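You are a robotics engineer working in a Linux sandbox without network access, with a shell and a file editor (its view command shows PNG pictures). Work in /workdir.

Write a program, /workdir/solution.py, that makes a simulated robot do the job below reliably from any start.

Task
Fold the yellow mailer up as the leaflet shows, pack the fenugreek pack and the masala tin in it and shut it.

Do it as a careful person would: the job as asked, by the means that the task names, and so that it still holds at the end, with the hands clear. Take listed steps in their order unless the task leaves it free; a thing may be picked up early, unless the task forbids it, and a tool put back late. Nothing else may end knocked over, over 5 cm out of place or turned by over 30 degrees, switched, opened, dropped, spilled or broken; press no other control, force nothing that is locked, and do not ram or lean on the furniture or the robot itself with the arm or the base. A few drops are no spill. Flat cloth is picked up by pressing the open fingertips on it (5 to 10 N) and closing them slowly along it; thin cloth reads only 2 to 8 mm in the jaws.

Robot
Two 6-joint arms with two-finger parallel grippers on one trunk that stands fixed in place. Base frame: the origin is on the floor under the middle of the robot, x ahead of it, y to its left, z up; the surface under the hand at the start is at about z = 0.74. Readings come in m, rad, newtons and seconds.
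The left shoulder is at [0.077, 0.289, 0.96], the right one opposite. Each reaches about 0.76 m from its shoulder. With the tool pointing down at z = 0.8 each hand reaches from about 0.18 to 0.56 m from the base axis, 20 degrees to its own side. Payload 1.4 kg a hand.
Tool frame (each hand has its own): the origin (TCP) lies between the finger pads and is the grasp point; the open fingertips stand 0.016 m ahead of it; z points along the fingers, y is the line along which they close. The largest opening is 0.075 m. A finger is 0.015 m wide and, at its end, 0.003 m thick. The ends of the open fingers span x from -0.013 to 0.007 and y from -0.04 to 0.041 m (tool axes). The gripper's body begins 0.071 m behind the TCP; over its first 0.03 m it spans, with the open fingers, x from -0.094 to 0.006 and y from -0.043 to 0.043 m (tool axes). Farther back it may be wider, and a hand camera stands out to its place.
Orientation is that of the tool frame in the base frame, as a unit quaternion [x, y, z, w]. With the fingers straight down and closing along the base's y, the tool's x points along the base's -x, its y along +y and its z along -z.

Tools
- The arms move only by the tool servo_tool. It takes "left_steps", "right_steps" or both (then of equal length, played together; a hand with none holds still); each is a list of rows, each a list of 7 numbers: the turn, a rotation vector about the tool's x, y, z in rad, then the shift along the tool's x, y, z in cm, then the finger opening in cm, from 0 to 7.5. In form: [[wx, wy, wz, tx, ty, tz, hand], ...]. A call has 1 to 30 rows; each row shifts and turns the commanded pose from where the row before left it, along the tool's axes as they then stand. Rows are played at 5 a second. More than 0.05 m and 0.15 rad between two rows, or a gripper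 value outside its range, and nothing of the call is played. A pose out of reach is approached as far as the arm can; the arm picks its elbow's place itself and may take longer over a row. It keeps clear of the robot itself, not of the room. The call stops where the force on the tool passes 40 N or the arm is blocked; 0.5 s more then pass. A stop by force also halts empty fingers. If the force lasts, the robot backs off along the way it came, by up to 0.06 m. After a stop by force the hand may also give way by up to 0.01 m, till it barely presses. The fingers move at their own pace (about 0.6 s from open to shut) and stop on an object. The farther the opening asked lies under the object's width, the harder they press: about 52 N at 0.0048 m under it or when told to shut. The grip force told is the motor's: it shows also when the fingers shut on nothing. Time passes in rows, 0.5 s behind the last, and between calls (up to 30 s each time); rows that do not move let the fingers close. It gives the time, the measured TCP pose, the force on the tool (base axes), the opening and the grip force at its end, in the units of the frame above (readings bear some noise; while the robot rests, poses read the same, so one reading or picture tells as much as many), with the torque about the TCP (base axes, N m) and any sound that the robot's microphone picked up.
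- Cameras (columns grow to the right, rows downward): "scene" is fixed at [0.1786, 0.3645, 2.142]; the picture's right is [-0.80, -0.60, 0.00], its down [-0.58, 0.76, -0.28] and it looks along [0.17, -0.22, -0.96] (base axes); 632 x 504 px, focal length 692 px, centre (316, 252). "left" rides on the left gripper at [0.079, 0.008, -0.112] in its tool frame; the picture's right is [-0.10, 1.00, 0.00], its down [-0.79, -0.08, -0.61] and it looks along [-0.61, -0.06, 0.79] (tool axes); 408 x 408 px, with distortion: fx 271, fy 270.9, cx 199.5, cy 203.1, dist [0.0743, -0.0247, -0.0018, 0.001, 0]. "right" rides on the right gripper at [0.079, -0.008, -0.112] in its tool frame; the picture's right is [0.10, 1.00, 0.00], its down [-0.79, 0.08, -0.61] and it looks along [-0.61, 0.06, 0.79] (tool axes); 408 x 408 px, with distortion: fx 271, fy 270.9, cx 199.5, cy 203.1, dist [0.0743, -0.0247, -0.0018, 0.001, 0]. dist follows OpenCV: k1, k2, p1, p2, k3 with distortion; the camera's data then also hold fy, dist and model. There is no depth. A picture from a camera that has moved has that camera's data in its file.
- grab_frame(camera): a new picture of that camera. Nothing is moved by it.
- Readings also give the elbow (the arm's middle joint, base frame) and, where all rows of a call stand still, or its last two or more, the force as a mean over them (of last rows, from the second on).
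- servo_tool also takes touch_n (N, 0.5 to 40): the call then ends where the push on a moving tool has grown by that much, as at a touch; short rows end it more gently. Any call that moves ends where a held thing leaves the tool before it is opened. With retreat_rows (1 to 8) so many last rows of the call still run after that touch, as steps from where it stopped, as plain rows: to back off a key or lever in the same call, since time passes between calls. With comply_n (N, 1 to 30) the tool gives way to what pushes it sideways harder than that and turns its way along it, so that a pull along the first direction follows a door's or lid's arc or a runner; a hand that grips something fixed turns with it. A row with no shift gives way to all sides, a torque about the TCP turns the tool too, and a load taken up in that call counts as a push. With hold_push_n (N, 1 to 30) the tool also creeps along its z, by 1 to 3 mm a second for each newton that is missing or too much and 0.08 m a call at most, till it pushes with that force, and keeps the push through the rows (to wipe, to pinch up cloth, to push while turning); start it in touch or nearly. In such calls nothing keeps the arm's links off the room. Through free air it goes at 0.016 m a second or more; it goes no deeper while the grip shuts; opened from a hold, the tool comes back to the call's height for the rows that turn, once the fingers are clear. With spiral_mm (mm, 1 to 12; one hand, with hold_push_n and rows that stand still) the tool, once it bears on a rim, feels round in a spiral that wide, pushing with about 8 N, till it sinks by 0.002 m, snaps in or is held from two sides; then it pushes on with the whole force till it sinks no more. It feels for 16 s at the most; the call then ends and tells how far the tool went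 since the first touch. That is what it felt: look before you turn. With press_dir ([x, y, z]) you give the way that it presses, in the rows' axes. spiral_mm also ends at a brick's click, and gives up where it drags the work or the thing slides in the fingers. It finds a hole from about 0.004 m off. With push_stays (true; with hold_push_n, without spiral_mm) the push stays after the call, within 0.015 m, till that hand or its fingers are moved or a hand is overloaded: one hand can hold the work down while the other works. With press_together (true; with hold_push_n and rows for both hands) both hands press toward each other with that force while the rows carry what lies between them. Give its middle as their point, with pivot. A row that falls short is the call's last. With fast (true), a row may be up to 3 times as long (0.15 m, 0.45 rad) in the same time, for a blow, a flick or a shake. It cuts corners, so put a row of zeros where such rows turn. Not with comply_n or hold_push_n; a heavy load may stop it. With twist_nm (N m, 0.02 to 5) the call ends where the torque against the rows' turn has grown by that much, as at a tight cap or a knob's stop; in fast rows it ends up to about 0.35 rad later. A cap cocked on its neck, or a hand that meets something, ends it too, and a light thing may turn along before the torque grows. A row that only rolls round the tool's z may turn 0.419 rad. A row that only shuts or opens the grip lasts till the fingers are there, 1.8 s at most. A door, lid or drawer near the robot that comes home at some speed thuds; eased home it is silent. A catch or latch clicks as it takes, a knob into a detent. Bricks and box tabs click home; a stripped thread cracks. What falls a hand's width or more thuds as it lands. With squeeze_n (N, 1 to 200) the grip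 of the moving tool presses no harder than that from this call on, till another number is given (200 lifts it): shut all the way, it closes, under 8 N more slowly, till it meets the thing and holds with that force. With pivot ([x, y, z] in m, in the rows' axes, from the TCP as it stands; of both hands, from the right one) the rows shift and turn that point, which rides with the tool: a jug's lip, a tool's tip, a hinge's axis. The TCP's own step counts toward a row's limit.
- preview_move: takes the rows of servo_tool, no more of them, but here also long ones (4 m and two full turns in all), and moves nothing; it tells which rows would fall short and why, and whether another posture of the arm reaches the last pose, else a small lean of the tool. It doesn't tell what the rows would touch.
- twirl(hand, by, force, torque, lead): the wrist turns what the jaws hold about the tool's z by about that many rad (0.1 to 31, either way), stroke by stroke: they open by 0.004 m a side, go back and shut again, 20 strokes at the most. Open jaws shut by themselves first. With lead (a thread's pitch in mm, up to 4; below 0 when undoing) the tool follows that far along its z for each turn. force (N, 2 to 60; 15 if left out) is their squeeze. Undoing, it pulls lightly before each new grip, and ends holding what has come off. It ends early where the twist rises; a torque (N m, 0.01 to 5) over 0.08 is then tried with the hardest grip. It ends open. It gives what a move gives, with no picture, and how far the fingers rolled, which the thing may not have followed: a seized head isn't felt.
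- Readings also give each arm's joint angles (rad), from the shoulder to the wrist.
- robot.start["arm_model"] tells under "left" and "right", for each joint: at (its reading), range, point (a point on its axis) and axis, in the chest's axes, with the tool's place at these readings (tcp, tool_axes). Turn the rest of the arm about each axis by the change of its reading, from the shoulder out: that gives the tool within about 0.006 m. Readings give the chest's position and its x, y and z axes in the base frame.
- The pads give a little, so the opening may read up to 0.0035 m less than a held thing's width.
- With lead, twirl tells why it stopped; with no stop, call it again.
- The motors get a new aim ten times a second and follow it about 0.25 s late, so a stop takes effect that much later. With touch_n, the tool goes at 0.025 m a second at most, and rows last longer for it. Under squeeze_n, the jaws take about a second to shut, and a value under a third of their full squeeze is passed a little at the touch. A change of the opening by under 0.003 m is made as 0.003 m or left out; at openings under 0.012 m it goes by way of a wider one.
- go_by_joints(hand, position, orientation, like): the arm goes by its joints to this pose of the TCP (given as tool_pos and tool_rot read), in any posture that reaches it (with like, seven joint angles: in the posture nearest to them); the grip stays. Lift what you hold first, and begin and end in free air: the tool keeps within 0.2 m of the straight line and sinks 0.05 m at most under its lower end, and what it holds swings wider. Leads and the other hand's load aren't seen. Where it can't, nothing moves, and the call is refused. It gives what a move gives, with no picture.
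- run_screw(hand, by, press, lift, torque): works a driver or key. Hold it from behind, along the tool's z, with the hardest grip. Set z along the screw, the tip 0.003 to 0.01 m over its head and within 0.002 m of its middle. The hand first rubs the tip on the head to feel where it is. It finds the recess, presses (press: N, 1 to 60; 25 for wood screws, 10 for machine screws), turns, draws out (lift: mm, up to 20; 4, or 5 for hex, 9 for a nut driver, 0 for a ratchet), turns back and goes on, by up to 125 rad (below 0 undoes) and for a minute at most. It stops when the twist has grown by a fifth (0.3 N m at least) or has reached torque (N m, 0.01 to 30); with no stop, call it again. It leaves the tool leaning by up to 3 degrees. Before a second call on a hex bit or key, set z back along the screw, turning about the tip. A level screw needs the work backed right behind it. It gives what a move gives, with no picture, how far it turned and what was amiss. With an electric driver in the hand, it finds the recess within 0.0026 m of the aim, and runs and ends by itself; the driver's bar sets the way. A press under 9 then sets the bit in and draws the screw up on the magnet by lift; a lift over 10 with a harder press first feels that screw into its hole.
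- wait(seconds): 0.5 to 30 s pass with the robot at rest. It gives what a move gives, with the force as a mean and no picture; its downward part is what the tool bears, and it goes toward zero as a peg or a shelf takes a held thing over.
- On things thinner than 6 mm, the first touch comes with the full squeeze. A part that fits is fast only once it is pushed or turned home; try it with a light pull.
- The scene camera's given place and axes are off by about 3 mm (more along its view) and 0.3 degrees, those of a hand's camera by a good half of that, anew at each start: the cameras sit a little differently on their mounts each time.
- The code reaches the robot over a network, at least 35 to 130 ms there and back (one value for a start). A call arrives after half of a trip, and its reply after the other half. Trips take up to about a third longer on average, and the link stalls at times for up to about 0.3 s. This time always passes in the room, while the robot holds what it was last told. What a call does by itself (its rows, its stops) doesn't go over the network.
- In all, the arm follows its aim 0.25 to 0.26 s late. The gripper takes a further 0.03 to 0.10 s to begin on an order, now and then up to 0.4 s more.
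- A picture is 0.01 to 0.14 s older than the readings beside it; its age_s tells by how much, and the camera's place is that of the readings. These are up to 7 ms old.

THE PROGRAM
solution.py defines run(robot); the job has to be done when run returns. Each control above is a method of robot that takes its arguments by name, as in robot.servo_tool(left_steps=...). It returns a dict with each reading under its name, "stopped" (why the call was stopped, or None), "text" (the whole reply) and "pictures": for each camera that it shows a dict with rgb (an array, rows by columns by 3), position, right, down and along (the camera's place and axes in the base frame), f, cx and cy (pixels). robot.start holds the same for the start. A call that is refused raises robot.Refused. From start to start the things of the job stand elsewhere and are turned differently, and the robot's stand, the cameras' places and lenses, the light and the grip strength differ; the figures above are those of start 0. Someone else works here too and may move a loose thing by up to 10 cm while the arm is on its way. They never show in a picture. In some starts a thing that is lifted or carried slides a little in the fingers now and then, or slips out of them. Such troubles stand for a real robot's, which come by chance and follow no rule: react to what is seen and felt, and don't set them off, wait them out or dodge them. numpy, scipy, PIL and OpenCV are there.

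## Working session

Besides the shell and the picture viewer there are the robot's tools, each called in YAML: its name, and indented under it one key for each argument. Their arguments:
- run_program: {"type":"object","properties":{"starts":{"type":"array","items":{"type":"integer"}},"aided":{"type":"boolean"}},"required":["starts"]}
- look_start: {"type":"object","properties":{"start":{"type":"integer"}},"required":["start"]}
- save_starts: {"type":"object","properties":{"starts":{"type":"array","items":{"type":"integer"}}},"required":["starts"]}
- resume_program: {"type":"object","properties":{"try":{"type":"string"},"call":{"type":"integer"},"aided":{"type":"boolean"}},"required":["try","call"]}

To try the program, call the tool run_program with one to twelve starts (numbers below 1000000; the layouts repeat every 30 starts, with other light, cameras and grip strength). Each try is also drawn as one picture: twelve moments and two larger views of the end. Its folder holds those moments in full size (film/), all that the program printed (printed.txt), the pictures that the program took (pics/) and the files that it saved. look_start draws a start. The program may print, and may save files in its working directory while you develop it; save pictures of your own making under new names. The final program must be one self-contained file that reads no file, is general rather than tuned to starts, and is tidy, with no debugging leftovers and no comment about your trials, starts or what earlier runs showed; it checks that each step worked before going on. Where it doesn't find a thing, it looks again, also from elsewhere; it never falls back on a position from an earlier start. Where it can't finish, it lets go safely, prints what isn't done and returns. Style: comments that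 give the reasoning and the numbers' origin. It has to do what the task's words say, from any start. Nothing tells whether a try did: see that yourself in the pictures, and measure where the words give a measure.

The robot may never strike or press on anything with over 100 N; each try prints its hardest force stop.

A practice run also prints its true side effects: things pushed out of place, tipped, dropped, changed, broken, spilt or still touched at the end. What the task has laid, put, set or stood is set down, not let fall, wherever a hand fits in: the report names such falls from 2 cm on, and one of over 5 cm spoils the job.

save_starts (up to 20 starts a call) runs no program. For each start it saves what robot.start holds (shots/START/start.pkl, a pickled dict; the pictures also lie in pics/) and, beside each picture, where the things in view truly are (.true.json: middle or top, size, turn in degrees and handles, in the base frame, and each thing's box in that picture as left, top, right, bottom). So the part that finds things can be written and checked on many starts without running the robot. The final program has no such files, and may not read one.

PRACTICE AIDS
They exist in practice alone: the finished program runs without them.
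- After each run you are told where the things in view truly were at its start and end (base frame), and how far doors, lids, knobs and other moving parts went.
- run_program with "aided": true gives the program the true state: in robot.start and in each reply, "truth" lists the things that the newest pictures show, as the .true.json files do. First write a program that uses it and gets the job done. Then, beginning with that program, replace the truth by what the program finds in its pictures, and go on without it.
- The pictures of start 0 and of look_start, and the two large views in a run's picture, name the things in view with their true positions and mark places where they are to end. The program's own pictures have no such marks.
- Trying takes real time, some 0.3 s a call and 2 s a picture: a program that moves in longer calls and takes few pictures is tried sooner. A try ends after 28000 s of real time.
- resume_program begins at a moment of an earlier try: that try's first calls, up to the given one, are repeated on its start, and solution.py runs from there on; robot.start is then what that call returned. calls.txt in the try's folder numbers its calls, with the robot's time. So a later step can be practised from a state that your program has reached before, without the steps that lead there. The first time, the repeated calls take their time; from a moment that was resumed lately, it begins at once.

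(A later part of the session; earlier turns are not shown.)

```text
truly, at the end (base frame, m): yellow mailer middle [0.401, 0.235, 0.741], turned -136.0 degrees; yellow mailer front wall middle [0.357, 0.28, 0.773], turned to 89.2 degrees (shut 90.0, open 0.0); yellow mailer tuck flap middle [0.36, 0.277, 0.772], turned to 88.6 degrees (shut 90.0, open 0.0); yellow mailer lid middle [0.401, 0.235, 0.802], turned to 91.0 degrees (shut 90.0, open 0.0); yellow mailer left wall top middle [0.472, 0.305, 0.805], turned to 80.3 degrees (shut 90.0, open 0.0); yellow mailer left inner wall middle [0.47, 0.303, 0.775], turned to 99.0 degrees (shut 90.0, open 0.0); yellow mailer right wall top middle [0.329, 0.165, 0.805], turned to 88.6 degrees (shut 90.0, open 0.0); yellow mailer left outer wall middle [0.475, 0.308, 0.773], turned to 89.6 degrees (shut 90.0, open 0.0); yellow mailer back wall middle [0.443, 0.192, 0.773], turned to 91.2 degrees (shut 90.0, open 0.0); yellow mailer right outer wall middle [0.327, 0.163, 0.773], turned to 89.6 degrees (shut 90.0, open 0.0); yellow mailer right lid wing middle [0.337, 0.172, 0.779], turned to 95.8 degrees (shut 90.0, open 0.0); yellow mailer right inner wall middle [0.332, 0.168, 0.774], turned to 90.7 degrees (shut 90.0, open 0.0); bamboo board middle [0.468, -0.258, 0.744], turned -40.0 degrees; mailer leaflet middle [0.848, 0.05, 0.873], turned -98.0 degrees
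truly, parts that move: yellow mailer front wall turns from 90 (shut) to 0 (open) degrees: 0 at the start, -0.1 to 138.8 on the way, 89.2 at the end; yellow mailer right front ear turns from 90 (shut) to 0 (open) degrees: -0 at the start, -6 to 135.3 on the way, 89.5 at the end; yellow mailer left front ear turns from 90 (shut) to 0 (open) degrees: -0 at the start, -6 to 144.9 on the way, 89.5 at the end; yellow mailer right outer wall turns from 90 (shut) to 0 (open) degrees: 0 at the start, 0 to 90.4 on the way, 89.6 at the end; yellow mailer left outer wall turns from 90 (shut) to 0 (open) degrees: 0 at the start, -0.1 to 90.4 on the way, 89.6 at the end; yellow mailer right wall top turns from 90 (shut) to 0 (open) degrees: 0 at the start, 0 to 97.3 on the way, 88.6 at the end; yellow mailer back wall turns from 90 (shut) to 0 (open) degrees: -0 at the start, -0 to 145 on the way, 91.2 at the end; yellow mailer left wall top turns from 90 (shut) to 0 (open) degrees: 0 at the start, -0.1 to 98 on the way, 80.3 at the end
Step: lift the back wall
Step: lift the front wall
Step: stand the front wall up
Step: lift the lid
Step: stand the back wall up
Step: fold the left front ear in
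Step: fold the left back ear in
Step: fold the right front ear in
Step: fold the right back ear in
Step: raise the right wall
Step: raise the left wall
Step: lock the right wall
Step: lock the left wall
Step: pack the fenugreek pack
Step: pack the masala tin
Step: fold the right wing
Step: fold the left wing
Step: bend the flap
Step: shut the lid
The mailer is folded, packed and shut.

start 211: the program ran to its end; ended at 1584 s after 739 calls; force stops 0; side effects: none; picture: runs/118_start211/film.png
truly, at the start (base frame, m): yellow mailer middle [0.367, 0.189, 0.741], turned -80.0 degrees; fenugreek pack middle [0.497, -0.226, 0.758], turned 131.0 degrees; yellow mailer inside top [0.371, 0.19, 0.743], turned -80.0 degrees; masala tin middle [0.567, -0.164, 0.758], turned 131.0 degrees; yellow mailer front wall middle [0.276, 0.172, 0.741], turned to 0.0 degrees (shut 90.0, open 0.0); yellow mailer left front ear middle [0.254, 0.298, 0.741], turned to -0.0 degrees (shut 90.0, open 0.0); yellow mailer right front ear middle [0.3, 0.047, 0.741], turned to -0.0 degrees (shut 90.0, open 0.0); yellow mailer left outer wall middle [0.343, 0.322, 0.741], turned to 0.0 degrees (shut 90.0, open 0.0); yellow t-shirt middle [0.583, -0.44, 0.772], its own corners (two of the hem, then the upper outer ends) [[0.504, -0.445, 0.741], [0.576, -0.437, 0.741], [0.632, -0.539, 0.741], [0.528, -0.363, 0.741]], the middle of its top edge [0.667, -0.464, 0.745], 21% lying open; yellow mailer right outer wall middle [0.391, 0.056, 0.741], turned to 0.0 degrees (shut 90.0, open 0.0); yellow mailer left wall top middle [0.337, 0.356, 0.741], turned to 0.0 degrees (shut 90.0, open 0.0); yellow mailer back wall middle [0.459, 0.206, 0.741], turned to -0.0 degrees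 (shut 90.0, open 0.0); yellow mailer right wall top middle [0.398, 0.022, 0.741], turned to 0.0 degrees (shut 90.0, open 0.0); yellow mailer left inner wall middle [0.33, 0.39, 0.741], turned to 0.0 degrees (shut 90.0, open 0.0); yellow mailer left back ear middle [0.434, 0.331, 0.741], turned to 0.0 degrees (shut 90.0, open 0.0); yellow mailer right back ear middle [0.48, 0.08, 0.741], turned to 0.0 degrees (shut 90.0, open 0.0)
truly, at the end (base frame, m): yellow mailer right wall top middle [0.355, 0.209, 0.805], turned to 87.4 degrees (shut 90.0, open 0.0); yellow mailer lid middle [0.428, 0.277, 0.802], turned to 91.1 degrees (shut 90.0, open 0.0); yellow mailer left wall top middle [0.502, 0.345, 0.804], turned to 93.9 degrees (shut 90.0, open 0.0); yellow mailer right outer wall middle [0.352, 0.207, 0.773], turned to 89.6 degrees (shut 90.0, open 0.0); yellow mailer right lid wing middle [0.361, 0.215, 0.779], turned to 89.9 degrees (shut 90.0, open 0.0); yellow mailer right inner wall middle [0.357, 0.212, 0.774], turned to 92.0 degrees (shut 90.0, open 0.0); yellow mailer front wall middle [0.386, 0.323, 0.773], turned to 89.3 degrees (shut 90.0, open 0.0); yellow mailer tuck flap middle [0.388, 0.321, 0.772], turned to 88.5 degrees (shut 90.0, open 0.0); yellow mailer left lid wing middle [0.496, 0.34, 0.779], turned to 89.0 degrees (shut 90.0, open 0.0); yellow mailer left inner wall middle [0.499, 0.343, 0.773], turned to 85.5 degrees (shut 90.0, open 0.0); yellow mailer left outer wall middle [0.504, 0.347, 0.773], turned to 89.6 degrees (shut 90.0, open 0.0); yellow mailer back wall middle [0.469, 0.232, 0.773], turned to 91.1 degrees (shut 90.0, open 0.0); bamboo board middle [0.533, -0.194, 0.744], turned 131.0 degrees; mailer leaflet middle [0.785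, 0.202, 0.873], turned -86.0 degrees
truly, parts that move: yellow mailer front wall turns from 90 (shut) to 0 (open) degrees: 0 at the start, 0 to 139.1 on the way, 89.3 at the end; yellow mailer left front ear turns from 90 (shut) to 0 (open) degrees: -0 at the start, -6.6 to 137.2 on the way, 89.5 at the end; yellow mailer right front ear turns from 90 (shut) to 0 (open) degrees: -0 at the start, -6.6 to 139 on the way, 89.5 at the end; yellow mailer left outer wall turns from 90 (shut) to 0 (open) degrees: 0 at the start, -0.1 to 90.4 on the way, 89.6 at the end; yellow mailer right outer wall turns from 90 (shut) to 0 (open) degrees: 0 at the start, -0.8 to 90.4 on the way, 89.6 at the end; yellow mailer left wall top turns from 90 (shut) to 0 (open) degrees: 0 at the start, 0 to 95 on the way, 93.9 at the end; yellow mailer back wall turns from 90 (shut) to 0 (open) degrees: -0 at the start, -0 to 145.2 on the way, 91.1 at the end; yellow mailer right wall top turns from 90 (shut) to 0 (open) degrees: 0 at the start, 0 to 98.3 on the way, 87.4 at the end
Step: lift the back wall
Step: lift the front wall
Step: stand the front wall up
Step: lift the lid
Step: stand the back wall up
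Step: fold the left front ear in
Step: fold the left back ear in
Step: fold the right front ear in
Step: fold the right back ear in
Step: raise the right wall
Step: raise the left wall
Step: lock the right wall
Step: lock the left wall
Step: pack the fenugreek pack
Step: pack the masala tin
Step: fold the right wing
Step: fold the left wing
Step: bend the flap
Step: shut the lid
Step: press the lid home
Step: press the lid home, once more
The mailer is folded, packed and shut.
```

```bash
cd /workdir; cmp solution.py /tmp/clean_118.py && cmp solution.py runs/118_start211/solution.py && echo same; timeout 200 python3 /tmp/chk.py 118
```

```text
same
```

View /workdir/v/a.png

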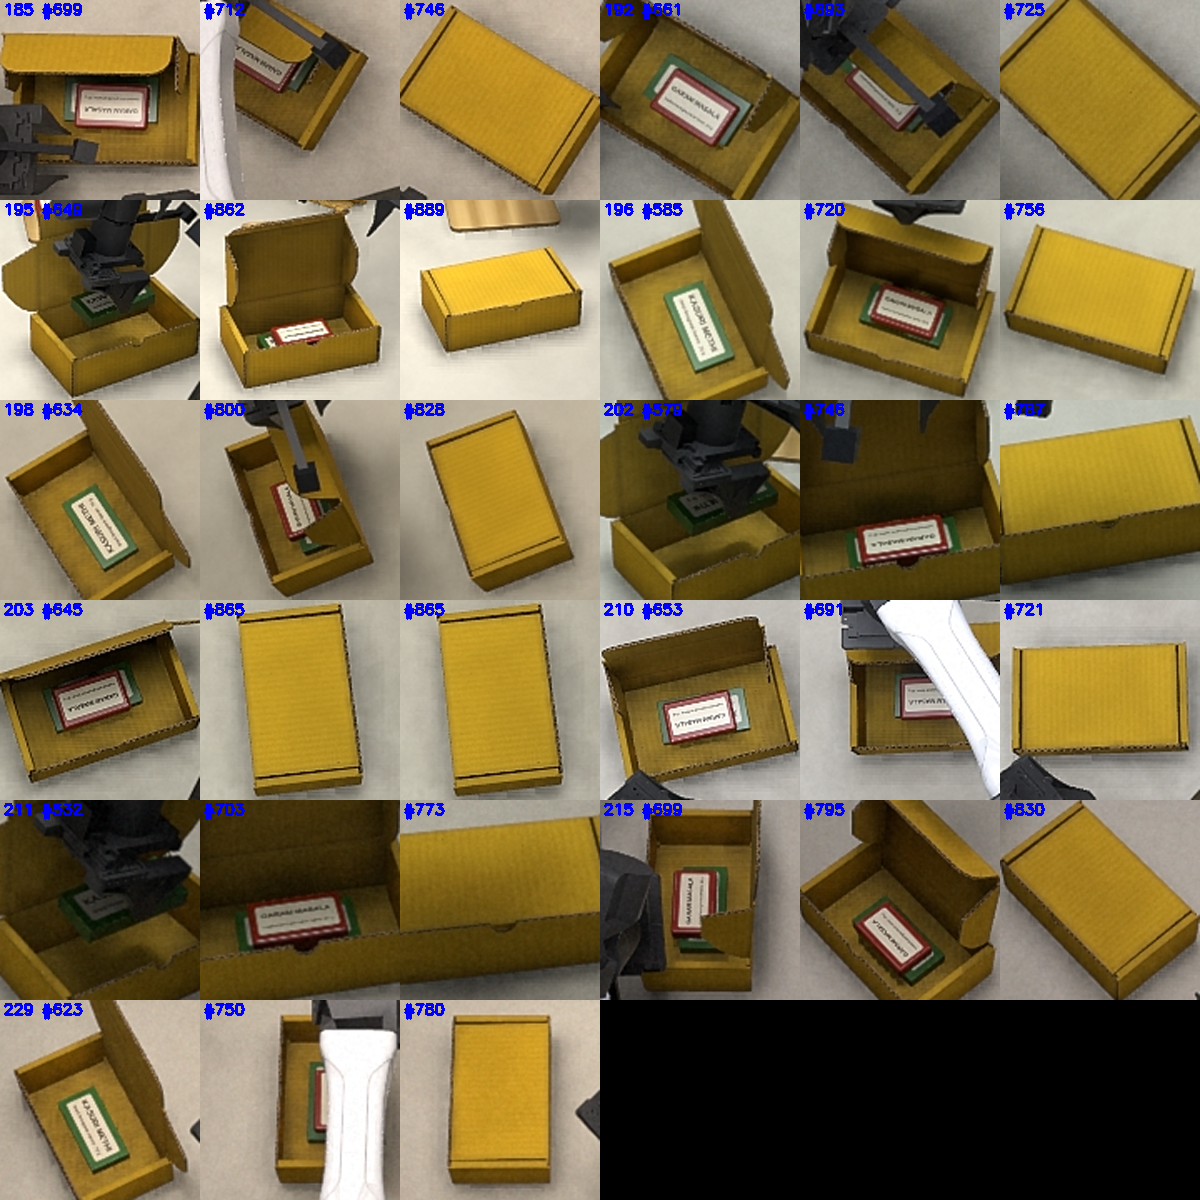

